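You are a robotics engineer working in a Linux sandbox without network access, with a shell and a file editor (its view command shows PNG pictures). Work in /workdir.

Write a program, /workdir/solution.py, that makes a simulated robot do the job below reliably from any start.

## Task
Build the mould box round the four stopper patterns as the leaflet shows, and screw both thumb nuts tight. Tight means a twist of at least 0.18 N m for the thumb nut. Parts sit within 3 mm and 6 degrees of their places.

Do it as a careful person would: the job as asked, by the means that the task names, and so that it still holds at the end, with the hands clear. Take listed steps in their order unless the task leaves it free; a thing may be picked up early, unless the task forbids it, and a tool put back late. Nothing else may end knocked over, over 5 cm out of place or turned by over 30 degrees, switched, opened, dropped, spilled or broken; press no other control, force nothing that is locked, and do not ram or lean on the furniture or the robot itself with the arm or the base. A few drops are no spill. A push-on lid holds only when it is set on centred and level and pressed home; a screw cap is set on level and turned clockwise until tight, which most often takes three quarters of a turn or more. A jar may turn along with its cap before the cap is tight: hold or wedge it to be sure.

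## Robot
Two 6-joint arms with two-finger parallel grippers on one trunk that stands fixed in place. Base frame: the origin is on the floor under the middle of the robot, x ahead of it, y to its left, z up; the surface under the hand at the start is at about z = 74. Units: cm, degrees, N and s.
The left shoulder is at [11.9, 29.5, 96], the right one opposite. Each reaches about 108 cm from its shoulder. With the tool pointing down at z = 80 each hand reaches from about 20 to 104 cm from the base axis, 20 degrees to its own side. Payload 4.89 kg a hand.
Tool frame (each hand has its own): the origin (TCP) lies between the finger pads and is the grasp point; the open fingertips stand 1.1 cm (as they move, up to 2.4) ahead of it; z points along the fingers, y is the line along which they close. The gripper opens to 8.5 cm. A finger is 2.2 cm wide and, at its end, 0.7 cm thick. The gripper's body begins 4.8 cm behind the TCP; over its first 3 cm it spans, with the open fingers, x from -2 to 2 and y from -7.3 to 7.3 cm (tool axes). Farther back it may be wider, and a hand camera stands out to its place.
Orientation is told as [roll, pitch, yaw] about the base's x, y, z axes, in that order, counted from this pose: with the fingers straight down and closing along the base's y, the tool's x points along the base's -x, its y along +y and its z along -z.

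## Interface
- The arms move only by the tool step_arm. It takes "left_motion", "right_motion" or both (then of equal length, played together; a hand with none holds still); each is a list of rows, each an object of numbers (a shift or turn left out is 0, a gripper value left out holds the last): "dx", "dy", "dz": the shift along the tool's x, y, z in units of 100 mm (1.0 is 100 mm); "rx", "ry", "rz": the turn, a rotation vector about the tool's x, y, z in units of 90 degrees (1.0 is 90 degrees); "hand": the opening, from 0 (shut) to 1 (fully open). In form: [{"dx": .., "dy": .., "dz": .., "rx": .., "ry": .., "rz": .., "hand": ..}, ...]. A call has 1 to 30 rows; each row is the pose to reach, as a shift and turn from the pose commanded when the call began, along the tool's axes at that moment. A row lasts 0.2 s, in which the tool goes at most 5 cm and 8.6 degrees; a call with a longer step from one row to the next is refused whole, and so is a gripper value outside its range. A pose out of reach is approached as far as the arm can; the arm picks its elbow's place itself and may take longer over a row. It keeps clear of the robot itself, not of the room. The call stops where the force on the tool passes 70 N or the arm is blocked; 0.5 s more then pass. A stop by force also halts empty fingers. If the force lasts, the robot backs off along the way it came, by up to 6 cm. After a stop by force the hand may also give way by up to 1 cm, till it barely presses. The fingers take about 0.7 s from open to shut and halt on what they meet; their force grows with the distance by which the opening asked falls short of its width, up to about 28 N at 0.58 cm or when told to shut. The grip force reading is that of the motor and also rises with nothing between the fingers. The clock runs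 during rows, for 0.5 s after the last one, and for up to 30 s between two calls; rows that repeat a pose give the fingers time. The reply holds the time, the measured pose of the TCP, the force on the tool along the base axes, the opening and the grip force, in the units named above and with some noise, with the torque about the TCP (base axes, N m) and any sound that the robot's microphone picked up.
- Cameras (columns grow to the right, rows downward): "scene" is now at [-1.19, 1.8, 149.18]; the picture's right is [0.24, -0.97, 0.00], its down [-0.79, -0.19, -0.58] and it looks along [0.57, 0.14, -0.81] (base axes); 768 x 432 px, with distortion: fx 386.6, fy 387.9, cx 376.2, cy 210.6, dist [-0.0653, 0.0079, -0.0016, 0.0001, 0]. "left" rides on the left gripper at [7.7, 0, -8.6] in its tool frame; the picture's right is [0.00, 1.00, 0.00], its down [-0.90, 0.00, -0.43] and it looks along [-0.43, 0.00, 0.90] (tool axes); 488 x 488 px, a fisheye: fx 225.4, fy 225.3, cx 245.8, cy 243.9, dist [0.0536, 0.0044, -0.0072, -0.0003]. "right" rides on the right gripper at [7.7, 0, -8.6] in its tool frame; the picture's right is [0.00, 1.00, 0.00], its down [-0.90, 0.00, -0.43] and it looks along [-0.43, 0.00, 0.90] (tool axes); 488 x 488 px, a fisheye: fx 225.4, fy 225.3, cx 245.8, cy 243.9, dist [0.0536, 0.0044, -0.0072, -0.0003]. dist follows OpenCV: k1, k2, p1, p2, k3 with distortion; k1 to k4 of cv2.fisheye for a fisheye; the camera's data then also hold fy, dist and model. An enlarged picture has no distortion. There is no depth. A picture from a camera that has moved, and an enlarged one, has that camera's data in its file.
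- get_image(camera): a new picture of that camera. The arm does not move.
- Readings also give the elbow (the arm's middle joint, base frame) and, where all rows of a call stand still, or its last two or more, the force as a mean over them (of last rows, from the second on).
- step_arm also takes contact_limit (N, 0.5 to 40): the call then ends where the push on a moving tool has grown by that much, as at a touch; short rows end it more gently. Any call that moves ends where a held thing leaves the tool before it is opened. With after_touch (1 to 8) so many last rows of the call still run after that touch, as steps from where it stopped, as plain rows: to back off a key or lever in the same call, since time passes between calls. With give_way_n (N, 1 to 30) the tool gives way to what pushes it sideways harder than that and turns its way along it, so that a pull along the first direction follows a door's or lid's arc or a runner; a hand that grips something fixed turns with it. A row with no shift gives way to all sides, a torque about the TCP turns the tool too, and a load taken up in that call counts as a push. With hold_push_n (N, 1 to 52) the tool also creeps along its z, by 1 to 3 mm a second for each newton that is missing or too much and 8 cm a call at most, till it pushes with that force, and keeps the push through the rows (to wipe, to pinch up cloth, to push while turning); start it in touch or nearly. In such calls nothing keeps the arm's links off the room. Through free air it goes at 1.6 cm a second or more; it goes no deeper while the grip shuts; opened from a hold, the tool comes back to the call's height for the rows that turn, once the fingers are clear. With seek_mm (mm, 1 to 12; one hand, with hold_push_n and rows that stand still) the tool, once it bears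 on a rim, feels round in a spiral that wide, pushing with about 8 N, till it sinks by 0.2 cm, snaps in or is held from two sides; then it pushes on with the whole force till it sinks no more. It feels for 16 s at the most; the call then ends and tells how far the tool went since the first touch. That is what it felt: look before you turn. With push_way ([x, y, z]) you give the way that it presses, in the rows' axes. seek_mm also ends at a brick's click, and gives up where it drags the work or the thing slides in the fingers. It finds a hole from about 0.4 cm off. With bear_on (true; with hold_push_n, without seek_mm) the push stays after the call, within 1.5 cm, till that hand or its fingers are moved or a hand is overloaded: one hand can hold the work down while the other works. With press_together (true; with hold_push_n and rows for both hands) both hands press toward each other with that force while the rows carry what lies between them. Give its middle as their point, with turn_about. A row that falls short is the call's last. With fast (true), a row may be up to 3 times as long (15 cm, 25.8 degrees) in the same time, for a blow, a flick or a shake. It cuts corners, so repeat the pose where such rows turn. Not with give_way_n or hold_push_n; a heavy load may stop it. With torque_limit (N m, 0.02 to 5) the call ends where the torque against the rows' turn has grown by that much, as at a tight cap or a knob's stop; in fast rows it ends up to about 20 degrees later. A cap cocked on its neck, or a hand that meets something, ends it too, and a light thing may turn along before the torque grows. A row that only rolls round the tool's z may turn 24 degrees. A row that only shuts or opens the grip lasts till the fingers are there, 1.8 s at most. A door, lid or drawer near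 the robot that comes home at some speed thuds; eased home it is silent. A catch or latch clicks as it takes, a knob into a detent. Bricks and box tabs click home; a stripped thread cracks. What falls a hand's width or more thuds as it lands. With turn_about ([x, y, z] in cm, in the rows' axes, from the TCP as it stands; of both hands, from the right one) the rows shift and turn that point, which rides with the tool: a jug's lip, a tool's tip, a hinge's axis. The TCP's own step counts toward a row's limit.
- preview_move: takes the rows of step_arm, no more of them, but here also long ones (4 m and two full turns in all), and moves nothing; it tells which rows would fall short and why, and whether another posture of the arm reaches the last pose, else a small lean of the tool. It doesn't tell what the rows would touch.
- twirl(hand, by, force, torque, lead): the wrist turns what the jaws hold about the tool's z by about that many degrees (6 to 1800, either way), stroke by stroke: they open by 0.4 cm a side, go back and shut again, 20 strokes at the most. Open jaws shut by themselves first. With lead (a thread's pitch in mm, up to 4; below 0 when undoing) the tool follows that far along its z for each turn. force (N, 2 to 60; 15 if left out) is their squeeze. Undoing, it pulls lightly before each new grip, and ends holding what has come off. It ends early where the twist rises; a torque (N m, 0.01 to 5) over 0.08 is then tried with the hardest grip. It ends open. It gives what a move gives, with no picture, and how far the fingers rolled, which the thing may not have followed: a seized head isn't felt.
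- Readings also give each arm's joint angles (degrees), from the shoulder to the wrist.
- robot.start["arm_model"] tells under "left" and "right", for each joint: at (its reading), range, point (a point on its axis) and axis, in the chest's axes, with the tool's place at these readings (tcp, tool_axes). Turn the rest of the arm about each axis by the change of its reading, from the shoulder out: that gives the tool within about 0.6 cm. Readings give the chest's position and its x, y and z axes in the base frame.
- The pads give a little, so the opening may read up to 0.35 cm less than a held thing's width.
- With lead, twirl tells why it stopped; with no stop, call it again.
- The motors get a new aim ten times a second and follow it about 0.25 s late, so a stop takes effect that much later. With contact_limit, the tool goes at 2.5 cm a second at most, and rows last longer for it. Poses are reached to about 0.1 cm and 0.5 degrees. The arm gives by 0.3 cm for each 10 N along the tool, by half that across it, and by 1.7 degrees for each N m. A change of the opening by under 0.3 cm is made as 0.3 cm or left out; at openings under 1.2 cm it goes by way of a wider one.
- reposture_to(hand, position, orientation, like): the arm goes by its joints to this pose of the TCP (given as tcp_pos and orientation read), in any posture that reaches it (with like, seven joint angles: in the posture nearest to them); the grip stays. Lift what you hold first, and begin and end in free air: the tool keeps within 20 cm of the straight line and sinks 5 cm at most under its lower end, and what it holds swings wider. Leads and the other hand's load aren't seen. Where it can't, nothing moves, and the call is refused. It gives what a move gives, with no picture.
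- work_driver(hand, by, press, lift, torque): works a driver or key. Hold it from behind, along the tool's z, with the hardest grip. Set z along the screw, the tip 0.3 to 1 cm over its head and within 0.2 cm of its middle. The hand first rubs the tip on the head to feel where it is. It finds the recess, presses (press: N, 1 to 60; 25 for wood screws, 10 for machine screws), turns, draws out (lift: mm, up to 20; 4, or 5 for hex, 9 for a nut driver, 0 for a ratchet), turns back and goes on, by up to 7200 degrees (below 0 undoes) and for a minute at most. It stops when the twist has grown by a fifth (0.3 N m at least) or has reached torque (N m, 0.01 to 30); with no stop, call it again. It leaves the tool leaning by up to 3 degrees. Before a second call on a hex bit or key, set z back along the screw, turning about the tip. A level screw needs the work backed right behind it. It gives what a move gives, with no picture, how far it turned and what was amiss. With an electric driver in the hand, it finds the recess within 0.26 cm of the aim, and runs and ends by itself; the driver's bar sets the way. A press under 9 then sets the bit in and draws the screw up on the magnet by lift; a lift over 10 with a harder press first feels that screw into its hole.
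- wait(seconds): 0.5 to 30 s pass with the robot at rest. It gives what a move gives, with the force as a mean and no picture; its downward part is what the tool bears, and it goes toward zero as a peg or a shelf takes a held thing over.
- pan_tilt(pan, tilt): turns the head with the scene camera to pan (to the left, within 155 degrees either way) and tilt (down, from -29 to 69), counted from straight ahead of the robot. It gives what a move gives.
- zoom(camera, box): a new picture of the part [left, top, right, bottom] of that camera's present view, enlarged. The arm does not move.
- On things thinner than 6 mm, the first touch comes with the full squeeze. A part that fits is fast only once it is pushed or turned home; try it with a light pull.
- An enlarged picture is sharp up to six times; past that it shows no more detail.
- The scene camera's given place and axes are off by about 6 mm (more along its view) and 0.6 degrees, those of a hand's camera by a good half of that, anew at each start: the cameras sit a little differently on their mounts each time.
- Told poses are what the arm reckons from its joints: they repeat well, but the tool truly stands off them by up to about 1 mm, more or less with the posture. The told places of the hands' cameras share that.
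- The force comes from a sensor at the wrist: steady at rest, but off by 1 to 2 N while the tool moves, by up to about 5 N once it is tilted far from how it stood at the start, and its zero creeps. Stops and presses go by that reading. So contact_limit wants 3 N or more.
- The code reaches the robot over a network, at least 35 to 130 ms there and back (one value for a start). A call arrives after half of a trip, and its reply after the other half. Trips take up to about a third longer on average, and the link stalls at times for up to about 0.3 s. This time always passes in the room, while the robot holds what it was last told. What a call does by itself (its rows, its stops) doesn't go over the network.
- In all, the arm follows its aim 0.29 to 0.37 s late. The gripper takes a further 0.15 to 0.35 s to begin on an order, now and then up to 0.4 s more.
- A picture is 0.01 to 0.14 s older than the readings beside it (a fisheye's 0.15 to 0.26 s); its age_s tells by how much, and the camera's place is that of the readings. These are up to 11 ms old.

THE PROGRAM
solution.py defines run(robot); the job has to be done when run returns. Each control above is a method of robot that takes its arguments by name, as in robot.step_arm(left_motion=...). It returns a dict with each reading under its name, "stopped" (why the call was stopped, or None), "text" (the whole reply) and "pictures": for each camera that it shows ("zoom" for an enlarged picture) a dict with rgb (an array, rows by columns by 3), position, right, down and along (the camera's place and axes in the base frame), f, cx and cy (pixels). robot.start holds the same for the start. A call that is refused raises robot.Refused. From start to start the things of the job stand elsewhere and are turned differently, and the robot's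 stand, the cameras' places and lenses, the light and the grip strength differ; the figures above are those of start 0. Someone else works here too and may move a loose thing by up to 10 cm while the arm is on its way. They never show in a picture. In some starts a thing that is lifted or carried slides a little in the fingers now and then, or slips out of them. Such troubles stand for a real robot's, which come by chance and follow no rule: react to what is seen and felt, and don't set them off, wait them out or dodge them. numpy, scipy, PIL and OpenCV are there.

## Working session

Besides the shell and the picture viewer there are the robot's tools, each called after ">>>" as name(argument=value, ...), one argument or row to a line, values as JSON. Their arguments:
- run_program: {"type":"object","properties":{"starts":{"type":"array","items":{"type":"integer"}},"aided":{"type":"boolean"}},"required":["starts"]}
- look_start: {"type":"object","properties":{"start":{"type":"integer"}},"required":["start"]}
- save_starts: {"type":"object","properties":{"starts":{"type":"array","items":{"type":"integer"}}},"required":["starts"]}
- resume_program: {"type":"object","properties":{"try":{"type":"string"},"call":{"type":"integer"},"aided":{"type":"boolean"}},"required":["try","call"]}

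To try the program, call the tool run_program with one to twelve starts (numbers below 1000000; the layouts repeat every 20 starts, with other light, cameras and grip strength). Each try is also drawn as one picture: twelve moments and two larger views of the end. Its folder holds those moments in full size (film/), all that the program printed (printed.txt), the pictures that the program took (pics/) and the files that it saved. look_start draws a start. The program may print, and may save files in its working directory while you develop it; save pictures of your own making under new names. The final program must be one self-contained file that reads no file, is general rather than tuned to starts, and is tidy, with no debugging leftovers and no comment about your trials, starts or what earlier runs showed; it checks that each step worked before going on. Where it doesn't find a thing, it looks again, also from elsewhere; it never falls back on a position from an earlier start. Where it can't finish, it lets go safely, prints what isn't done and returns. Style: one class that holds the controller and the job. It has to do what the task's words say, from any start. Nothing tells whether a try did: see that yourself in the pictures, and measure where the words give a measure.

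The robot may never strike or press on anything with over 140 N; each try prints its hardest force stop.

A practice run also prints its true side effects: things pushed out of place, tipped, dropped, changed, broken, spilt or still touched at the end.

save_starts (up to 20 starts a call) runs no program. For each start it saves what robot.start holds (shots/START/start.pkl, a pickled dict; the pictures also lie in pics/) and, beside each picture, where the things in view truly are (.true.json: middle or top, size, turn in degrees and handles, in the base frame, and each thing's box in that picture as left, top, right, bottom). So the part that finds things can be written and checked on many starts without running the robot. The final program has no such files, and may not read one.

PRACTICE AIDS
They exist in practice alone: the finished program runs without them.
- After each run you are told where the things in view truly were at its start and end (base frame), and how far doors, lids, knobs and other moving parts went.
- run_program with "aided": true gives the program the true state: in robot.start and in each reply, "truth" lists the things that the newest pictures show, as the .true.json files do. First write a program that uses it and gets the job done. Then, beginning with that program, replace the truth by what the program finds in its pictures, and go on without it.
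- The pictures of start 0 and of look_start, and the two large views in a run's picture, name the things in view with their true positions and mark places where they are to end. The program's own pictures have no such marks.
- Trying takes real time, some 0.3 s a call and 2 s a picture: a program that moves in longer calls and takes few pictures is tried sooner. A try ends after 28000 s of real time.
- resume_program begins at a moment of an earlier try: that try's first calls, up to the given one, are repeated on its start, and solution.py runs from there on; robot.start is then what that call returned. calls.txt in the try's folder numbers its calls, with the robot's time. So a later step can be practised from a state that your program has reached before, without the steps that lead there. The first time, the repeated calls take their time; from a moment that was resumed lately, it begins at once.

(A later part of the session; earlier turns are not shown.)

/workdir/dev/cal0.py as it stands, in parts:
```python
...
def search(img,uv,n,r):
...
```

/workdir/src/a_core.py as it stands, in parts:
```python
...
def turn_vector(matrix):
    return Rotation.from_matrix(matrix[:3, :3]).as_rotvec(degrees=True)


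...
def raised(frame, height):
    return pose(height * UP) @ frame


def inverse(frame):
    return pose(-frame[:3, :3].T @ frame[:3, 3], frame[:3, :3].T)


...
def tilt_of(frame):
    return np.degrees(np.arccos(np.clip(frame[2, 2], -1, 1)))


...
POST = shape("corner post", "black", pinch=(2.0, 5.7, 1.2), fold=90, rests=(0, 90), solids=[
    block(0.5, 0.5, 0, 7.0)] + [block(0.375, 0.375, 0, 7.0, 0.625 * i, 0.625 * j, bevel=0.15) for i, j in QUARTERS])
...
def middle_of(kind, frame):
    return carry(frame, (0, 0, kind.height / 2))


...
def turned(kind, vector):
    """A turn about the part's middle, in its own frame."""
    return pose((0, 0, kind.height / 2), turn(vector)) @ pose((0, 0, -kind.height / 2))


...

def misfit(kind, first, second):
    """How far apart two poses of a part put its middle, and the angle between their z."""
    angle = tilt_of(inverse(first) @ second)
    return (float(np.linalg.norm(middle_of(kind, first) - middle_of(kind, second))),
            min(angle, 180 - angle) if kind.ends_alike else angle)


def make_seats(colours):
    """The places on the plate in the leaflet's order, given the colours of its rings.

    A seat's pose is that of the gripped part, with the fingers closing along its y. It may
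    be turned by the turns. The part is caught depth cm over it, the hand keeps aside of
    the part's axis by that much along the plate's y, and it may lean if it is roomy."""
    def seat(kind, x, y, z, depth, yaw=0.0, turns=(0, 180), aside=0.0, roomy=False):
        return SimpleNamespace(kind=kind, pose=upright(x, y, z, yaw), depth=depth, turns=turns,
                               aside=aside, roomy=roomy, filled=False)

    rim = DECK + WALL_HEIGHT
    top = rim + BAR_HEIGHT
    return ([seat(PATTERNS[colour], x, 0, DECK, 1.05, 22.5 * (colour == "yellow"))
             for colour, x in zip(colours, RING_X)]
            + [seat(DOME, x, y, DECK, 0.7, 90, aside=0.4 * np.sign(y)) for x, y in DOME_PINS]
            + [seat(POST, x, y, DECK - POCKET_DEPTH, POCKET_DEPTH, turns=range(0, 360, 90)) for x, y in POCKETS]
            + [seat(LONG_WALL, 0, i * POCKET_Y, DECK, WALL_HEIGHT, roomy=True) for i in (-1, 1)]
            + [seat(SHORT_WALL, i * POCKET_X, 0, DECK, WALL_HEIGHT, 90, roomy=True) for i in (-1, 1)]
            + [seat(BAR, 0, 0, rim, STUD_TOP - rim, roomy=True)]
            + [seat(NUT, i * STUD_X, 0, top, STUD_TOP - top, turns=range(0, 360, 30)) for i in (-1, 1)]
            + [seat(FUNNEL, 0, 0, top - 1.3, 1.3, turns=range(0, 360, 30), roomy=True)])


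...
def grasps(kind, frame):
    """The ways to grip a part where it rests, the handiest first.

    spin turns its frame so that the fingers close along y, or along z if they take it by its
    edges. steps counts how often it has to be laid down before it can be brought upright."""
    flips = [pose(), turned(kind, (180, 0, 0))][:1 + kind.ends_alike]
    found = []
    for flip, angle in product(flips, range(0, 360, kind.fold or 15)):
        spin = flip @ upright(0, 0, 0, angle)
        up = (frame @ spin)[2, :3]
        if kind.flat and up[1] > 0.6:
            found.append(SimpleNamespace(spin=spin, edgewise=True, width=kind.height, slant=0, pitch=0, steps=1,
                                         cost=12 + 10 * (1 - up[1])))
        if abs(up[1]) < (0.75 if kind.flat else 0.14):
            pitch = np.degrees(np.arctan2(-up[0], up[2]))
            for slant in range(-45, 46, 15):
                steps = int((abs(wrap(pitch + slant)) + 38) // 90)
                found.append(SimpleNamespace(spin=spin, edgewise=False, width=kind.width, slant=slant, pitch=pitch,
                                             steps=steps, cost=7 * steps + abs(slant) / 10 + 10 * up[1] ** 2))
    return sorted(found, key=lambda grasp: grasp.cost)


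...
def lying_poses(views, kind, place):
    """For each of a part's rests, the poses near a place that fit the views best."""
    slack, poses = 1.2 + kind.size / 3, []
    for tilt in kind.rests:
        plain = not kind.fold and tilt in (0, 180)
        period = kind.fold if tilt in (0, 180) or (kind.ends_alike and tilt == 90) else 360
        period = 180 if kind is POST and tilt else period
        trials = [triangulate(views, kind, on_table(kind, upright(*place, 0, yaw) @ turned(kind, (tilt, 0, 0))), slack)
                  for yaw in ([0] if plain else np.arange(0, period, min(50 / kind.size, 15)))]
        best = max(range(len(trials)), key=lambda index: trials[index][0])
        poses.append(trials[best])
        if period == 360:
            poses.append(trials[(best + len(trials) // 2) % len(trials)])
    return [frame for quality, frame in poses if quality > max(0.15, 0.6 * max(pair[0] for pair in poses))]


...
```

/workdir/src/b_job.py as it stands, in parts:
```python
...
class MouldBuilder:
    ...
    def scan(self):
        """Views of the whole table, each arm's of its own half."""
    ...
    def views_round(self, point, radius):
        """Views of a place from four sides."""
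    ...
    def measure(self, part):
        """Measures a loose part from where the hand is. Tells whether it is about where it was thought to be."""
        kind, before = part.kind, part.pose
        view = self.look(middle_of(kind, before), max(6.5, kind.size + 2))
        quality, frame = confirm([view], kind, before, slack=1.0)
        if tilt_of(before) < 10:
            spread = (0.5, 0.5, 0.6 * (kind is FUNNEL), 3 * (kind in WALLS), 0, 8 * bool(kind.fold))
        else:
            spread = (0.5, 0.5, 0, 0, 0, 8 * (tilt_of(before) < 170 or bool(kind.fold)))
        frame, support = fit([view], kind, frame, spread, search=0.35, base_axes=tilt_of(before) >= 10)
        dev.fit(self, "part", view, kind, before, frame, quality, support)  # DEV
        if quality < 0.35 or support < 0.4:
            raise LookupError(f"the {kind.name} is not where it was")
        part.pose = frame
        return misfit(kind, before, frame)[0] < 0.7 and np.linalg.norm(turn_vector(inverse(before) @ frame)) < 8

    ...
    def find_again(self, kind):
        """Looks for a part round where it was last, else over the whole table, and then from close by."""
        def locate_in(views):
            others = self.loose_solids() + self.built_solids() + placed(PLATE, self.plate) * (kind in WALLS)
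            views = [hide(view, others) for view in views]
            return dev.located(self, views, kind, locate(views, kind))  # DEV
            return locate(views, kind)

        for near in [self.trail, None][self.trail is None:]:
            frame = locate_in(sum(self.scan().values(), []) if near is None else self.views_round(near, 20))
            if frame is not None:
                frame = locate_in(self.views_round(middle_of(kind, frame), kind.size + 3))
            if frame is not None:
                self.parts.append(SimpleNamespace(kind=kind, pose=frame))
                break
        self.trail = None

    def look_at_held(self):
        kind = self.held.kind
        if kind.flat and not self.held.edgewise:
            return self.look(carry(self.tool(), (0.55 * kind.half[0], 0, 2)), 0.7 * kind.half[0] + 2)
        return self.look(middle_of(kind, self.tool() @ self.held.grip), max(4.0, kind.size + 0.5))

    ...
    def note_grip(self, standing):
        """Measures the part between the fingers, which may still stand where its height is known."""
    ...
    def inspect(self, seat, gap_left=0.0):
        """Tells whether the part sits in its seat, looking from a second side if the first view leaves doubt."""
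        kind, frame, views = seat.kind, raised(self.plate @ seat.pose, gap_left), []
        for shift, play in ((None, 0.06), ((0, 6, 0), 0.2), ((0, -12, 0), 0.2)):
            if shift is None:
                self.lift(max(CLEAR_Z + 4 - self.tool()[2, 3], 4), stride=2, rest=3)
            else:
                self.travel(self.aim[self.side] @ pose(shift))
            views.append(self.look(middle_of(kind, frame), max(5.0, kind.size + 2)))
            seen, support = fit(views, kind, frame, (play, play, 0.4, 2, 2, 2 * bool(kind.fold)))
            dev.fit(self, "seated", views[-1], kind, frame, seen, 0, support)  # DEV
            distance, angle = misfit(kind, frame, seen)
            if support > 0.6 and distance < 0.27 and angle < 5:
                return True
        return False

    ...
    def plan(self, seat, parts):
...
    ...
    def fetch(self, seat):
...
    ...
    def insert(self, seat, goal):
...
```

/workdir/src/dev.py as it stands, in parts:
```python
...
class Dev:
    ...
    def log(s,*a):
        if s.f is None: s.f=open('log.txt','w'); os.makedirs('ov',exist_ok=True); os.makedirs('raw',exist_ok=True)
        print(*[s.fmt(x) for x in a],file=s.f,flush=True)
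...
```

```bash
            pinch = pinch_pose(kind, grasp.slant, grasp.pitch, seat.aside * spot[1, 0])
            tool = self.plate @ spot @ pinch
            if reachable(side, tool) and reachable(side, raised(tool, seat.depth + 4)):
                options.append((strain(side, tool), spot, pinch))
        return min(options, key=lambda option: option[0], default=(6, None, pinch_pose(kind, grasp.slant, grasp.pitch)))

    def plan(self, seat, parts):
        """The part, the arm and the grasp that have the most room and take the fewest steps."""
        best, options = None, {}
        for part in parts:
            ranges = relief(self.height, self.known_solids(but=part))
            for grasp, side in product(grasps(part.kind, part.pose), SIDES):
                if best and best.cost < grasp.cost:
                    break
                key = (side, grasp.edgewise, grasp.slant, round(grasp.pitch))
                cost, spot, pinch = options[key] = options.get(key) or self.place_option(seat, side, grasp)
                _, tool = gripping_pose(part.kind, part.pose, grasp, pinch)
                if reachable(side, tool) and reachable(side, raised(tool, 4)):
                    room = arm_clearance(ranges, side, tool, hand_points(round(grasp.width + GAPE, 1)))
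                    failures = sum(gap(tool, other) < 2 and np.linalg.norm(turn_vector(inverse(tool) @ other)) < 25
                                   for other in self.failed_grips)
                    cost += grasp.cost + strain(side, tool) + crowding(room) + 0.3 * (side != self.side) + 4 * failures
                    if not best or cost < best.cost:
                        best = SimpleNamespace(part=part, side=side, grasp=grasp, pinch=pinch, spot=spot, cost=cost)
                        best.room = room  # DEV
        if not best:
            raise LookupError(f"no {seat.kind.name} is within reach")
        dev.log("plan", seat.kind.name, best.side, middle_of(seat.kind, best.part.pose), "pitch", best.grasp.pitch, "slant", best.grasp.slant, "edge", best.grasp.edgewise, "steps", best.grasp.steps, "room", best.room, "cost", best.cost, "direct", best.spot is not None)  # DEV
        return best

    def free_spot(self):
        """A pose for the held part on the bare table, as nearly upright as the grip allows.

        Both arms reach it easily, and there is room for the hand on either side of it."""
        kind, grip = self.held.kind, self.held.grip
        lean = np.degrees(np.arctan2(grip[2, 0], -grip[2, 2]))
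        rest = turned(kind, (0, 90 * np.sign(lean) * ((abs(lean) + 33) // 90), 0))
        ranges, spots = relief(self.height, self.known_solids()), []
        points = self.hand_and_load(self.opening() + GAPE)
        for x, y in product(range(38, 76, 3), range(-30, 31, 3)):
            room = clearance(ranges, np.array([[x, y, TABLE]]))[0]
            for yaw in range(0, 360, 30) if room > 3.5 and np.hypot(x - 6, abs(y) + 42) < 88 else ():
                frame = on_table(kind, upright(x, y, 0, yaw) @ rest)
                tool = frame @ inverse(grip)
                if reachable(self.side, tool):
                    opposite = upright(x, y, 0, 180) @ pose((-x, -y, 0)) @ tool
                    spots.append((crowding(arm_clearance(ranges, self.side, tool, points) - 0.5) - min(room, 8) / 2
                                  + 0.3 * crowding(clearance(ranges, carry(opposite, points)).min() - 0.5)
                                  + strain(self.side, tool) + gap(tool, self.tool()) / 50, frame))
        if not spots:
            raise RuntimeError("there is no room on the table to set the part down")
        return min(spots, key=lambda spot: spot[0])[1]

    # ------------------------------------------------------------------ handling

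    def approach(self, seat):
        """Brings the open fingers just over a part for the seat, and gives the plan for gripping it."""
        def over(height):
            _, tool = gripping_pose(kind, part.pose, plan.grasp, plan.pinch)
            return drawn_back(tool, height - carry(tool, fingertips(plan.grasp.width + GAPE))[:, 2].min())

        kind = seat.kind
        plan = self.plan(seat, [part for part in self.parts if part.kind is kind])
        part = plan.part
        self.parts = [other for other in self.parts if other is not part]
        for _ in range(4):
            self.trail = middle_of(kind, part.pose)
            self.take_turn(plan.side)
            top = heights(kind, part.pose).max()
            self.travel(raised(over(top + 1), max(CLEAR_Z - top - 1, 1)), plan.grasp.width + GAPE)
            if self.measure(part):
                self.lower(over(top + 1), stride=1.0, rest=2)
                if self.measure(part):
                    return plan
            plan = self.plan(seat, [part])
        raise LookupError(f"the {kind.name} did not stay in its place")

    def lower(self, goal, **options):
        """Goes to a pose through what should be free air."""
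        if self.move(goal, contact_limit=6, **options):
            self.failed_grips.append(goal)
            self.lift(2)
            raise RuntimeError(f"the {self.side} hand met something")

    def fetch(self, seat):
        """Picks up a part for the seat, and gives its pose on the plate, or None if it needs another grip."""
        kind, plan = seat.kind, self.approach(seat)
        frame, tool = gripping_pose(kind, plan.part.pose, plan.grasp, plan.pinch)
        if np.linalg.norm((self.tool() - tool)[:3, 3]) > 2.5:
            self.lower(drawn_back(tool, 1.0), stride=0.5)
        self.lower(tool, stride=0.3, rest=2)
        self.set_opening(0)
        if abs(self.opening() - plan.grasp.width) > 0.25:
            self.failed_grips.append(tool)
            self.release()
            raise LookupError(f"the fingers missed the {kind.name}")
        grip = inverse(plan.pinch)
        grip[[0, 2], 3] = (inverse(self.tool()) @ frame)[[0, 2], 3]
        self.held = SimpleNamespace(kind=kind, grip=grip, edgewise=plan.grasp.edgewise, askew=False)
        self.note_grip(standing=tilt_of(frame) < 2)
        if self.lift(3, contact_limit=20):
            self.release()
            raise RuntimeError(f"the {kind.name} is stuck")
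        dev.lifted(self)  # DEV
        return plan.spot

    def release(self):
        """Opens the fingers a little and draws them off."""
        self.held = None
        self.set_opening(self.opening() + 0.8)
        self.lift(3)

    def hand_over(self):
        """Passes a flat part that is held by its edges to the other hand, which takes it by its faces."""
        kind, giver, taker = self.held.kind, self.side, other_side(self.side)
        tool, pinch = meeting(kind, giver, taker, self.held.grip)
        self.travel(tool)
        self.check_grip()
        held, frame = self.held, self.tool() @ self.held.grip
        self.side, self.held = taker, None
        try:
            self.travel(frame @ pinch @ pose((0, 0, -9)), kind.width + GAPE + 0.4)
            self.move(frame @ pinch @ pose((0, 0, -3)), stride=1.0, rest=1, contact_limit=6)
            if not self.move(frame @ pinch, stride=0.3, rest=2, contact_limit=5):
                self.set_opening(0)
            if abs(self.opening() - kind.width) > 0.2:
                self.move(frame @ pinch @ pose((0, 0, -9)), stride=1.0, opening=kind.width + GAPE)
                raise RuntimeError(f"the {taker} hand missed the {kind.name}")
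        except RuntimeError:
            self.take_turn(giver)
            self.held = held
            raise
        self.side = giver
        self.set_opening(kind.height + GAPE)
        self.move(self.aim[giver] @ pose((0, 0, -9)), stride=1.0)
        self.take_turn(taker)
        side_up = turned(kind, (180 * (pinch[2, 2] > 0), 0, 0))
        self.held = SimpleNamespace(kind=kind, grip=inverse(pinch) @ side_up, edgewise=False, askew=True)
        self.note_grip(standing=False)

    def touch_down(self):
        """Lowers the held part onto a free spot of the table. A flat part is pressed till it stands square."""
        kind, frame = self.held.kind, self.free_spot()
        self.travel(raised(frame, CLEAR_Z - TABLE) @ inverse(self.held.grip))
        self.check_grip()
        tool = frame @ inverse(self.held.grip)
        tool = raised(tool, max(TABLE - carry(tool, fingertips(self.opening()))[:, 2].min(), 0))
        if not self.move(raised(tool, 0.8), stride=1.0, contact_limit=6):
            self.move(raised(tool, -0.8), stride=0.08, contact_limit=4)
        if kind.flat and not self.held.edgewise:
            self.press(15, rows=10)
            now = self.tool() @ self.held.grip
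            self.held.grip = inverse(self.tool()) @ upright(*now[:2, 3], TABLE, yaw_of(now))
            self.press(2)
            self.note_grip(standing=True)
            self.held.askew = False
        return on_table(kind, pose((self.tool() @ self.held.grip)[:3, 3], frame[:3, :3]))

    def set_down(self):
        """Leaves the held part on the table."""
        if self.held.edgewise:
            self.hand_over()
        part = SimpleNamespace(kind=self.held.kind, pose=self.touch_down())
        self.release()
        self.parts.append(part)
        self.trail = None

    def deliver(self, seat, spot):
        """Takes the held part to its seat and puts it in, from a new look each time that it does not go."""
        def goal():
            return self.plate @ spot @ inverse(self.held.grip)

        def ready():
            if not self.measure_plate(seat):
                self.find_plate_again()
                return False
            self.check_grip()
            return not (self.held.askew and seat.kind in WALLS)

        for _ in range(4):
            if self.held.askew and seat.kind in WALLS:
                self.touch_down()
            self.travel(raised(goal(), CLEAR_Z + 0.5 - TABLE - spot[2, 3]))
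            if not ready():
                continue
            self.move(raised(goal(), self.tool()[2, 3] - goal()[2, 3]))
            self.lower(raised(goal(), seat.depth + 0.8), stride=1.0, rest=3)
            if not ready():
                continue
            if seat.kind in WALLS:
                done = self.slide_in(seat, spot)
            else:
                self.move(raised(goal(), seat.depth + 0.5), stride=0.15, rest=1, contact_limit=6)
                done = self.screw_on(seat, goal()) if seat.kind is NUT else self.insert(seat, goal())
            if done:
                return
            self.lift(goal()[2, 3] + seat.depth + 1.5 - self.tool()[2, 3], stride=0.3, contact_limit=20)
            self.held.askew = True
        raise RuntimeError(f"the {seat.kind.name} did not go home")

    def short_of(self, goal):
        return self.tool()[2, 3] - goal[2, 3]

    def insert(self, seat, goal):
        """Lowers the held part onto its pin or into its hole, feeling for it if need be. Tells whether it is home."""
        if not self.move(raised(goal, max(seat.depth - 0.6, 0.3)), stride=0.1, contact_limit=5):
            self.move(raised(goal, -0.6), stride=0.1, contact_limit=6)
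        dev.log("touch: left", self.short_of(goal), "of", seat.depth)  # DEV
        force = 8 if seat.kind is DOME else 12
        if self.short_of(goal) > 0.35:
            self.press(force, rows=5, seek_mm=3)
            dev.log("sought: left", self.short_of(goal))  # DEV
        self.press(force)
        dev.log("pressed: left", self.short_of(goal), "off", (inverse(goal) @ self.tool())[:3, 3])  # DEV
        if self.short_of(goal) > 0.35:
            return False
        self.release()
        return True

    def slide_in(self, seat, spot):
        """Threads the held wall into its slots and slides it down. Tells whether it is home."""
        stations = [self.plate @ spot @ frame @ inverse(self.held.grip) for frame in threading(seat.kind, seat.depth)]
        goal, path = self.plate @ spot @ inverse(self.held.grip), []
        for start, end in zip([self.aim[self.side]] + stations, stations):
            path += between(self.side, start, end, stride=0.14) + [end] * 2
        if not self.follow(path, contact_limit=8) and not self.move(raised(goal, 0.5), stride=0.3, contact_limit=8):
            self.move(raised(goal, -0.6), stride=0.1, contact_limit=8)
        dev.log("touch: left", self.short_of(goal), "of", seat.depth)  # DEV
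        if self.short_of(goal) < 0.8:
            self.press(14)
            dev.log("pressed: left", self.short_of(goal), "off", (inverse(goal) @ self.tool())[:3, 3])  # DEV
        if self.short_of(goal) > 0.35:
            return False
        self.release()
        return True

    def twirl(self, by, torque):
        """Turns the nut between the fingers by an angle. Tells whether it took the torque before that."""
        for _ in range(8):
            reply = self.robot.twirl(hand=self.side, by=float(np.clip(by, -1800, 1800)), force=15, torque=torque,
                                     lead=float(np.sign(by) * PITCH))
            dev.step(self, reply, 0, "twirl %d %.2f" % (by, torque), self.tool())  # DEV
            if self.take(reply):
                return "twist" in reply["stopped"]
            by -= np.sign(by) * abs(reply["fingers rolled"])
            if abs(by) < 45:
                break
        return False

    def screw_on(self, seat, goal):
        """Starts the held nut on its stud and runs it down close to the bar. Tells whether it caught."""
        self.move(raised(goal, seat.depth - 0.8), stride=0.08, contact_limit=4)
        dev.log("touch: left", self.short_of(goal), "of", seat.depth)  # DEV
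        if self.short_of(goal) > seat.depth - 0.05:
            self.press(8, rows=5, seek_mm=2)
        self.step([nudge((0, 0, 0, 0, 0, angle)) for angle in range(10, 121, 10)], hold_push_n=4)
        dev.log("turned: left", self.short_of(goal))  # DEV
        if self.short_of(goal) > seat.depth - 0.1:
            return False
        self.held = None
        self.twirl(3600 * max(self.short_of(goal) - NUT_GAP, 0.1) / PITCH, SNUG)
        dev.log("twirled: left", self.short_of(goal))  # DEV
        self.lift(3)
        return True

    def reach_nut(self, seat):
        """Puts the open fingers of the handier arm round a nut on its stud."""
        def tool():
            return raised(self.plate @ spot @ pinch_pose(NUT, 0), 0.25)

        plumb = SimpleNamespace(edgewise=False, steps=0, slant=0, pitch=0)
        options = {side: self.place_option(seat, side, plumb) for side in SIDES}
        self.take_turn(min(SIDES, key=lambda side: options[side][0] + 1.0 * (side != self.side)))
        spot = options[self.side][1]
        if spot is None:
            raise RuntimeError("a thumb nut is out of reach")
        for _ in range(3):
            self.travel(raised(tool(), 3), NUT.width + GAPE)
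            if self.measure_plate(seat):
                self.move(raised(tool(), 2), stride=0.5, rest=1)
                self.lower(tool(), stride=0.3, rest=2)
                return
            self.find_plate_again()
        raise LookupError("the base plate did not stay in its place")

    def tighten(self):
        """Tightens the nuts by turns, since one alone would lever the bar up off the far wall."""
        first, second = (seat for seat in self.seats if seat.kind is NUT)
        self.reach_nut(second)
        self.twirl(3600, SNUG)
        self.twirl(-180, TIGHT)
        self.lift(3)
        held_firm = 0
        for seat in (first, second) * 3:
            self.reach_nut(seat)
            held_firm = held_firm + 1 if self.twirl(3600, TIGHT) else 0
            self.lift(3)
            self.inspect(seat)  # DEV
            if held_firm >= 3:
                self.tight = True
                return
        raise RuntimeError("the thumb nuts did not come tight")

    def install(self, seat):
        """Fills a seat. Whatever goes wrong, it sets down what it holds, finds the part again and starts over."""
        kind, trouble = seat.kind, "it needed too many grips"
        gap_left = NUT_GAP * (kind is NUT)
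        for _ in range(ATTEMPTS):
            try:
                if self.held:
                    self.set_down()
                if self.trail is not None or not any(part.kind is kind for part in self.parts):
                    self.find_again(kind)
                    distance, angle = misfit(kind, raised(self.plate @ seat.pose, gap_left), self.parts[-1].pose
                                             ) if self.parts and self.parts[-1].kind is kind else (9, 90)
                    if distance < 0.3 and angle < 6:
                        self.parts.pop()
                        seat.filled = True
                        return
                spot = self.fetch(seat)
                if spot is not None:
                    self.deliver(seat, spot)
                    if self.inspect(seat, gap_left):
                        seat.filled, self.trail = True, None
                        return
                    dev.log("TROUBLE not seated")  # DEV
            except (RuntimeError, LookupError) as error:
                trouble = error
                dev.log("TROUBLE", repr(trouble))  # DEV
        raise RuntimeError(f"the {kind.name} could not be put in: {trouble}")

    def finish(self):
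        """Lets go of what is still held, takes the hand clear and tells what is not done."""
        try:
            if self.held:
                self.touch_down()
                self.release()
            self.park()
        except (RuntimeError, LookupError, self.robot.Refused) as trouble:
            print(f"Could not clear away: {trouble}")
        missing = Counter(seat.kind.name for seat in self.seats if not seat.filled)
        if not self.seats:
            print("Not done: nothing has been built.")
        elif missing or not self.tight:
            print("Not done:", ", ".join([f"{count} x {name}" for name, count in missing.items()]
                                         + ["tightening the thumb nuts"] * (not self.tight)))
        else:
            print("The mould box is built and both thumb nuts are tight.")

    def run(self):
        try:
            self.survey()
            for seat in self.seats:
                if seat.kind is FUNNEL:
                    dev.log("===== tighten")  # DEV
                    self.tighten()
                dev.log("=====", seat.kind.name, seat.pose[:2, 3])  # DEV
                self.install(seat)
        except (RuntimeError, LookupError, self.robot.Refused) as trouble:
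            print(f"Stopped: {trouble}")
        self.finish()


def run(robot):
    dev.run(MouldBuilder, robot)  # DEV
    return  # DEV
    MouldBuilder(robot).run()
E
python - <<'E'
s=open('/workdir/src/a_core.py').read()
s=s.replace('''def tip_reach(opening):''','''def other_side(side):
    return "left" if side == "right" else "right"


def tip_reach(opening):''')
s=s.replace('''def threading(kind, depth):''','''def slide_spread(kind):
    """How far a part may have slid in the fingers. A dome is too small to tell its depth and tilt by."""
    return np.array((0.05, 0.1, 0.3, 1.5, 1.5, 0) if kind is DOME else (0.3, 0.2, 0.3, 5, 5, 0.5))


def threading(kind, depth):''')
open('/workdir/src/a_core.py','w').write(s)
d=open('/workdir/src/dev.py').read()
d=d.replace("def step(s,b,r,n,opening,options,aim):","def step(s,b,r,n,options,aim):").replace("mount=b.mount[b.side],","")
d=d.replace("np.array(r[h+'_tcp_pos']),np.array(r[h+'_orientation']),'e',np.array(r[h+'_tcp_pos'])-aim[:3,3]","np.array(r[h+'_tcp_pos'])+b.bias[h],np.array(r[h+'_orientation']),'e',np.array(r[h+'_tcp_pos'])+b.bias[h]-aim[:3,3]")
d=d.replace("options or '',","{k:v for k,v in options.items() if k!='push_way'} or '' if isinstance(options,dict) else options,")
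d=d.replace("r['text'].replace('\\n',' | ') if (options=='twirl' or 'seek_mm' in options) else ''","('rolled %s'%r.get('fingers rolled')) if 'twirl' in options else ''")
d=d.replace(".replace('the force on the tool changed by as much as was asked','touch')",".replace('the force on the tool changed by as much as was asked','touch').split('; the commanded')[0]")
d=d.replace("    def run(s,cls,robot):\n        b=cls(robot)\n        try: b.run()","""    def located(s,b,views,kind,frame):
        s.log('located',kind.name,[v.n for v in views],*(['none'] if frame is None else [middle_of(kind,frame),'tilt',tilt_of(frame),'yaw',yaw_of(frame)]))
        s.pics[-1]['search']=dict(kind=kind.name,views=[v.n for v in views],free=[np.packbits(v.free>0) for v in views],frame=frame)
        if frame is not None and len(views)<5:
            for v in views: s.overlay('loc',v,kind,frame,0,0)
        return frame
    def lifted(s,b):
        if s.hook: s.hook(b)
    def run(s,cls,robot):
        b=cls(robot)
        try: (experiment(b) if 'experiment' in globals() else b.run())""")
d=d.replace("s.pics=[]","s.pics=[]; s.hook=None")
d=d.replace("        im=(255*(view.rgb","        s.overlay(tag,view,kind,after,quality,support)\n    def overlay(s,tag,view,kind,after,quality,support):\n        im=(255*(view.rgb")
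d=d.replace("p.quality,","getattr(p,'quality',0),")
d=d.replace("        print('filled',sum(x.filled for x in b.seats))\n","")
open('/workdir/src/dev.py','w').write(d)
E
cat > build.sh <<'E'
#!/bin/bash
# build.sh [final | path/to/experiment.py]
cd /workdir
if [ "$1" = final ]; then cat src/a_core.py src/b_job.py | grep -v '# DEV$' > solution.py
else cat src/a_core.py src/b_job.py src/dev.py $1 > solution.py; fi
python -c "import ast;ast.parse(open('solution.py').read())" && python -m pyflakes solution.py 2>/dev/null | head
E
./build.sh; python -c "import solution"; python -m pyflakes --version; cat src/dev.py | sed -n 12,18p
```

```text
        if s.f is None: s.f=open('log.txt','w'); os.makedirs('ov',exist_ok=True); os.makedirs('raw',exist_ok=True)
        print(*[s.fmt(x) for x in a],file=s.f,flush=True)
    def step(s,b,r,n,options,aim):
        s.calls+=1; h=b.side; s.truth=r.get('truth',getattr(s,'truth',None))
        head=r['text'].split('time:')[0].strip().replace('\n',' ')
        s.log('   .',s.calls,h[0],'t%.0f'%r['time'],'n%d'%n,{k:v for k,v in options.items() if k!='push_way'} or '' if isinstance(options,dict) else options,np.array(r[h+'_tcp_pos'])+b.bias[h],np.array(r[h+'_orientation']),'e',np.array(r[h+'_tcp_pos'])+b.bias[h]-aim[:3,3],'F',np.array(r[h+'_ft_force']),'M',np.array(r[h+'_moment']),'w',r[h+'_gripper_width'],r[h+'_gripper_force'],'STOP '+str(r['stopped']).replace('the commanded pose is now the measured one','').replace('the force on the tool changed by as much as was asked','touch').split('; the commanded')[0] if r['stopped'] else '',('rolled %s'%r.get('fingers rolled')) if 'twirl' in options else '', *[f'{k}={v}' for k,v in r.items() if 'sound' in k or 'heard' in k])
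    def picture(s,b,view,picture):
python3.13: No module named pyflakes
```

```bash
cd /workdir; cat > dev/ed.py <<'E'
class Ed:
    def __init__(s,p): s.p=p; s.s=open(p).read()
    def rep(s,a,b,n=1):
        assert s.s.count(a)==n,(a,s.s.count(a)); s.s=s.s.replace(a,b); return s
    def between(s,a,b,new):
        i=s.s.index(a); j=s.s.index(b,i); s.s=s.s[:i]+new+s.s[j:]; return s
    def save(s): open(s.p,'w').write(s.s)
E
python - <<'E'
import sys; sys.path.insert(0,'dev')
from ed import Ed
a=Ed('src/a_core.py')
a.rep('''cost=7 * steps + abs(slant) / 10 + 10 * up[1] ** 2''','''cost=12 * steps + abs(slant) / 10 + 10 * up[1] ** 2''')
a.rep('''        period = kind.fold if tilt in (0, 180) or (kind.ends_alike and tilt == 90) else 360
        period = 180 if kind is POST and tilt else period
''','''        period = kind.fold if tilt in (0, 180) else 180 if kind.ends_alike and tilt == 90 else 360
''').save()
b=Ed('src/b_job.py')
b.rep('''edgewise=plan.grasp.edgewise, askew=False)
        self.note_grip(standing=tilt_of(frame) < 2)''','''edgewise=plan.grasp.edgewise, askew=tilt_of(frame) > 1)
        self.note_grip(standing=not self.held.askew)''')
b.rep('''        rest = turned(kind, (0, 90 * np.sign(lean) * ((abs(lean) + 33) // 90), 0))
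''','''        rest = turned(kind, (90, 0, 0) if self.held.edgewise else (0, 90 * np.sign(lean) * ((abs(lean) + 33) // 90), 0))
''')
b.between('''        for near in [self.trail, None]''','''    def look_at_held''','''        for near in [self.trail, None][self.trail is None:]:
            frame = locate_in(sum(self.scan().values(), []) if near is None else self.views_round(near, 20))
            if frame is not None:
                frame = locate_in(self.views_round(middle_of(kind, frame), kind.size + 3))
            if frame is not None:
                return frame
        return None

''')
b.rep('''"""Looks for a part round where it was last, else over the whole table, and then from close by."""''',
'''"""The pose of a part, looked for round where it was last or else over the whole table, or None."""''')
b.between('''                    self.find_again(kind)
''','''                spot = self.fetch(seat)''','''                    frame, self.trail = self.find_again(kind), None
                    if frame is not None and is_home(kind, raised(self.plate @ seat.pose, gap_left), frame):
                        seat.filled = True
                        return
                    self.parts += [] if frame is None else [SimpleNamespace(kind=kind, pose=frame)]
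''')
b.rep('''            distance, angle = misfit(kind, frame, seen)
            if support > 0.6 and distance < 0.27 and angle < 5:''','''            if support > 0.6 and is_home(kind, frame, seen):''')
b.rep('''        return misfit(kind, before, frame)[0] < 0.7 and np.linalg.norm(turn_vector(inverse(before) @ frame)) < 8''',
'''        return (np.linalg.norm(middle_of(kind, before) - middle_of(kind, frame)) < 0.7
                and np.linalg.norm(turn_vector(inverse(before) @ frame)) < 8)''')
b.save()
a=Ed('src/a_core.py')
a.between('def misfit(','def make_seats','''def is_home(kind, place, frame):
    """Whether a part's pose is within the allowed distance and tilt of its place."""
    return (np.linalg.norm(middle_of(kind, place) - middle_of(kind, frame)) < 0.28
            and tilt_of(inverse(place) @ frame) < 5)


''').save()
E
./build.sh; cat > dev/sum.sh <<'E'
#!/bin/bash
# per-seat summary, only seats with something of note
for r in /workdir/runs/$1*; do echo "## $(basename $r) $(grep END $r/log.txt | cut -c1-60)"; python - $r/log.txt "$2" <<'P'
import sys,re
t=open(sys.argv[1]).read(); full=sys.argv[2]=='all'
for sec in t.split('===== ')[1:]:
    L=sec.split('\n'); out=[]
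    for l in L[1:]:
        if l.startswith('touch'): out.append('t'+l.split()[2])
        elif l.startswith('sought'): out.append('SEEK'+l.split()[2])
        elif l.startswith('pressed'): out.append('p'+l.split()[2])
        elif l.startswith(('turned','twirled')): out.append(l[:2]+l.split()[2])
        elif l.startswith('SLIDE'): out.append('SLIDE'+l[6:])
        elif l.startswith('TROUBLE'): out.append('TROUBLE '+re.sub(r'.*Error\(','',l[8:])[-48:])
        elif l.startswith('located'): w=l.split(']',1)[1]; out.append('LOC'+w)
        elif l.startswith('plate again'): out.append('PLATE'+l[11:])
        elif l.startswith('plan'):
            m=re.search(r'(left|right) (\S+) pitch (\S+) slant (\S+) edge (\S+) steps (\S+) room (\S+) cost (\S+) direct (\S+)',l)
            if m[4]!='0' or m[9]=='False' or float(m[7])<.5: out.append(f'PLAN({m[1][0]} {m[2]} p{float(m[3]):.0f} s{m[4]} {"edge " if m[5]=="True" else ""}room{m[7]} {m[9][0]})')
        elif 'fit seated' in l:
            m=re.search(r' d (\S+) .* sup (\S+)',l)
            if full or float(m[2])<.7 or max(abs(float(x)) for x in m[1][1:-1].split(','))>.2: out.append(f'SEAT{m[1]}{m[2]}')
        elif 'twirl ' in l and L[0].startswith('tighten'): m=re.search(r'twirl (\S+) (\S+) \S+,(\S+)\].*?(STOP .*)? ?rolled (\S+)',l); out.append(f'[{m[1]} {m[2]} z{m[3]} r{m[5]} {(m[4] or "")[5:]}]'.replace('the twist at the wrist rose to the torque asked for','TQ'))
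        elif 'heard' in l: out.append(l[l.index('heard'):])
        elif 'Error' in l and not l.startswith(' '): out.append('EXC '+l)
    s=' '.join(out)
    if full or re.search('[A-Z]{3}|heard|tu',s): print(' ',L[0][:9],s)
P
done
E
chmod +x dev/sum.sh
```

```text
(no output)
```

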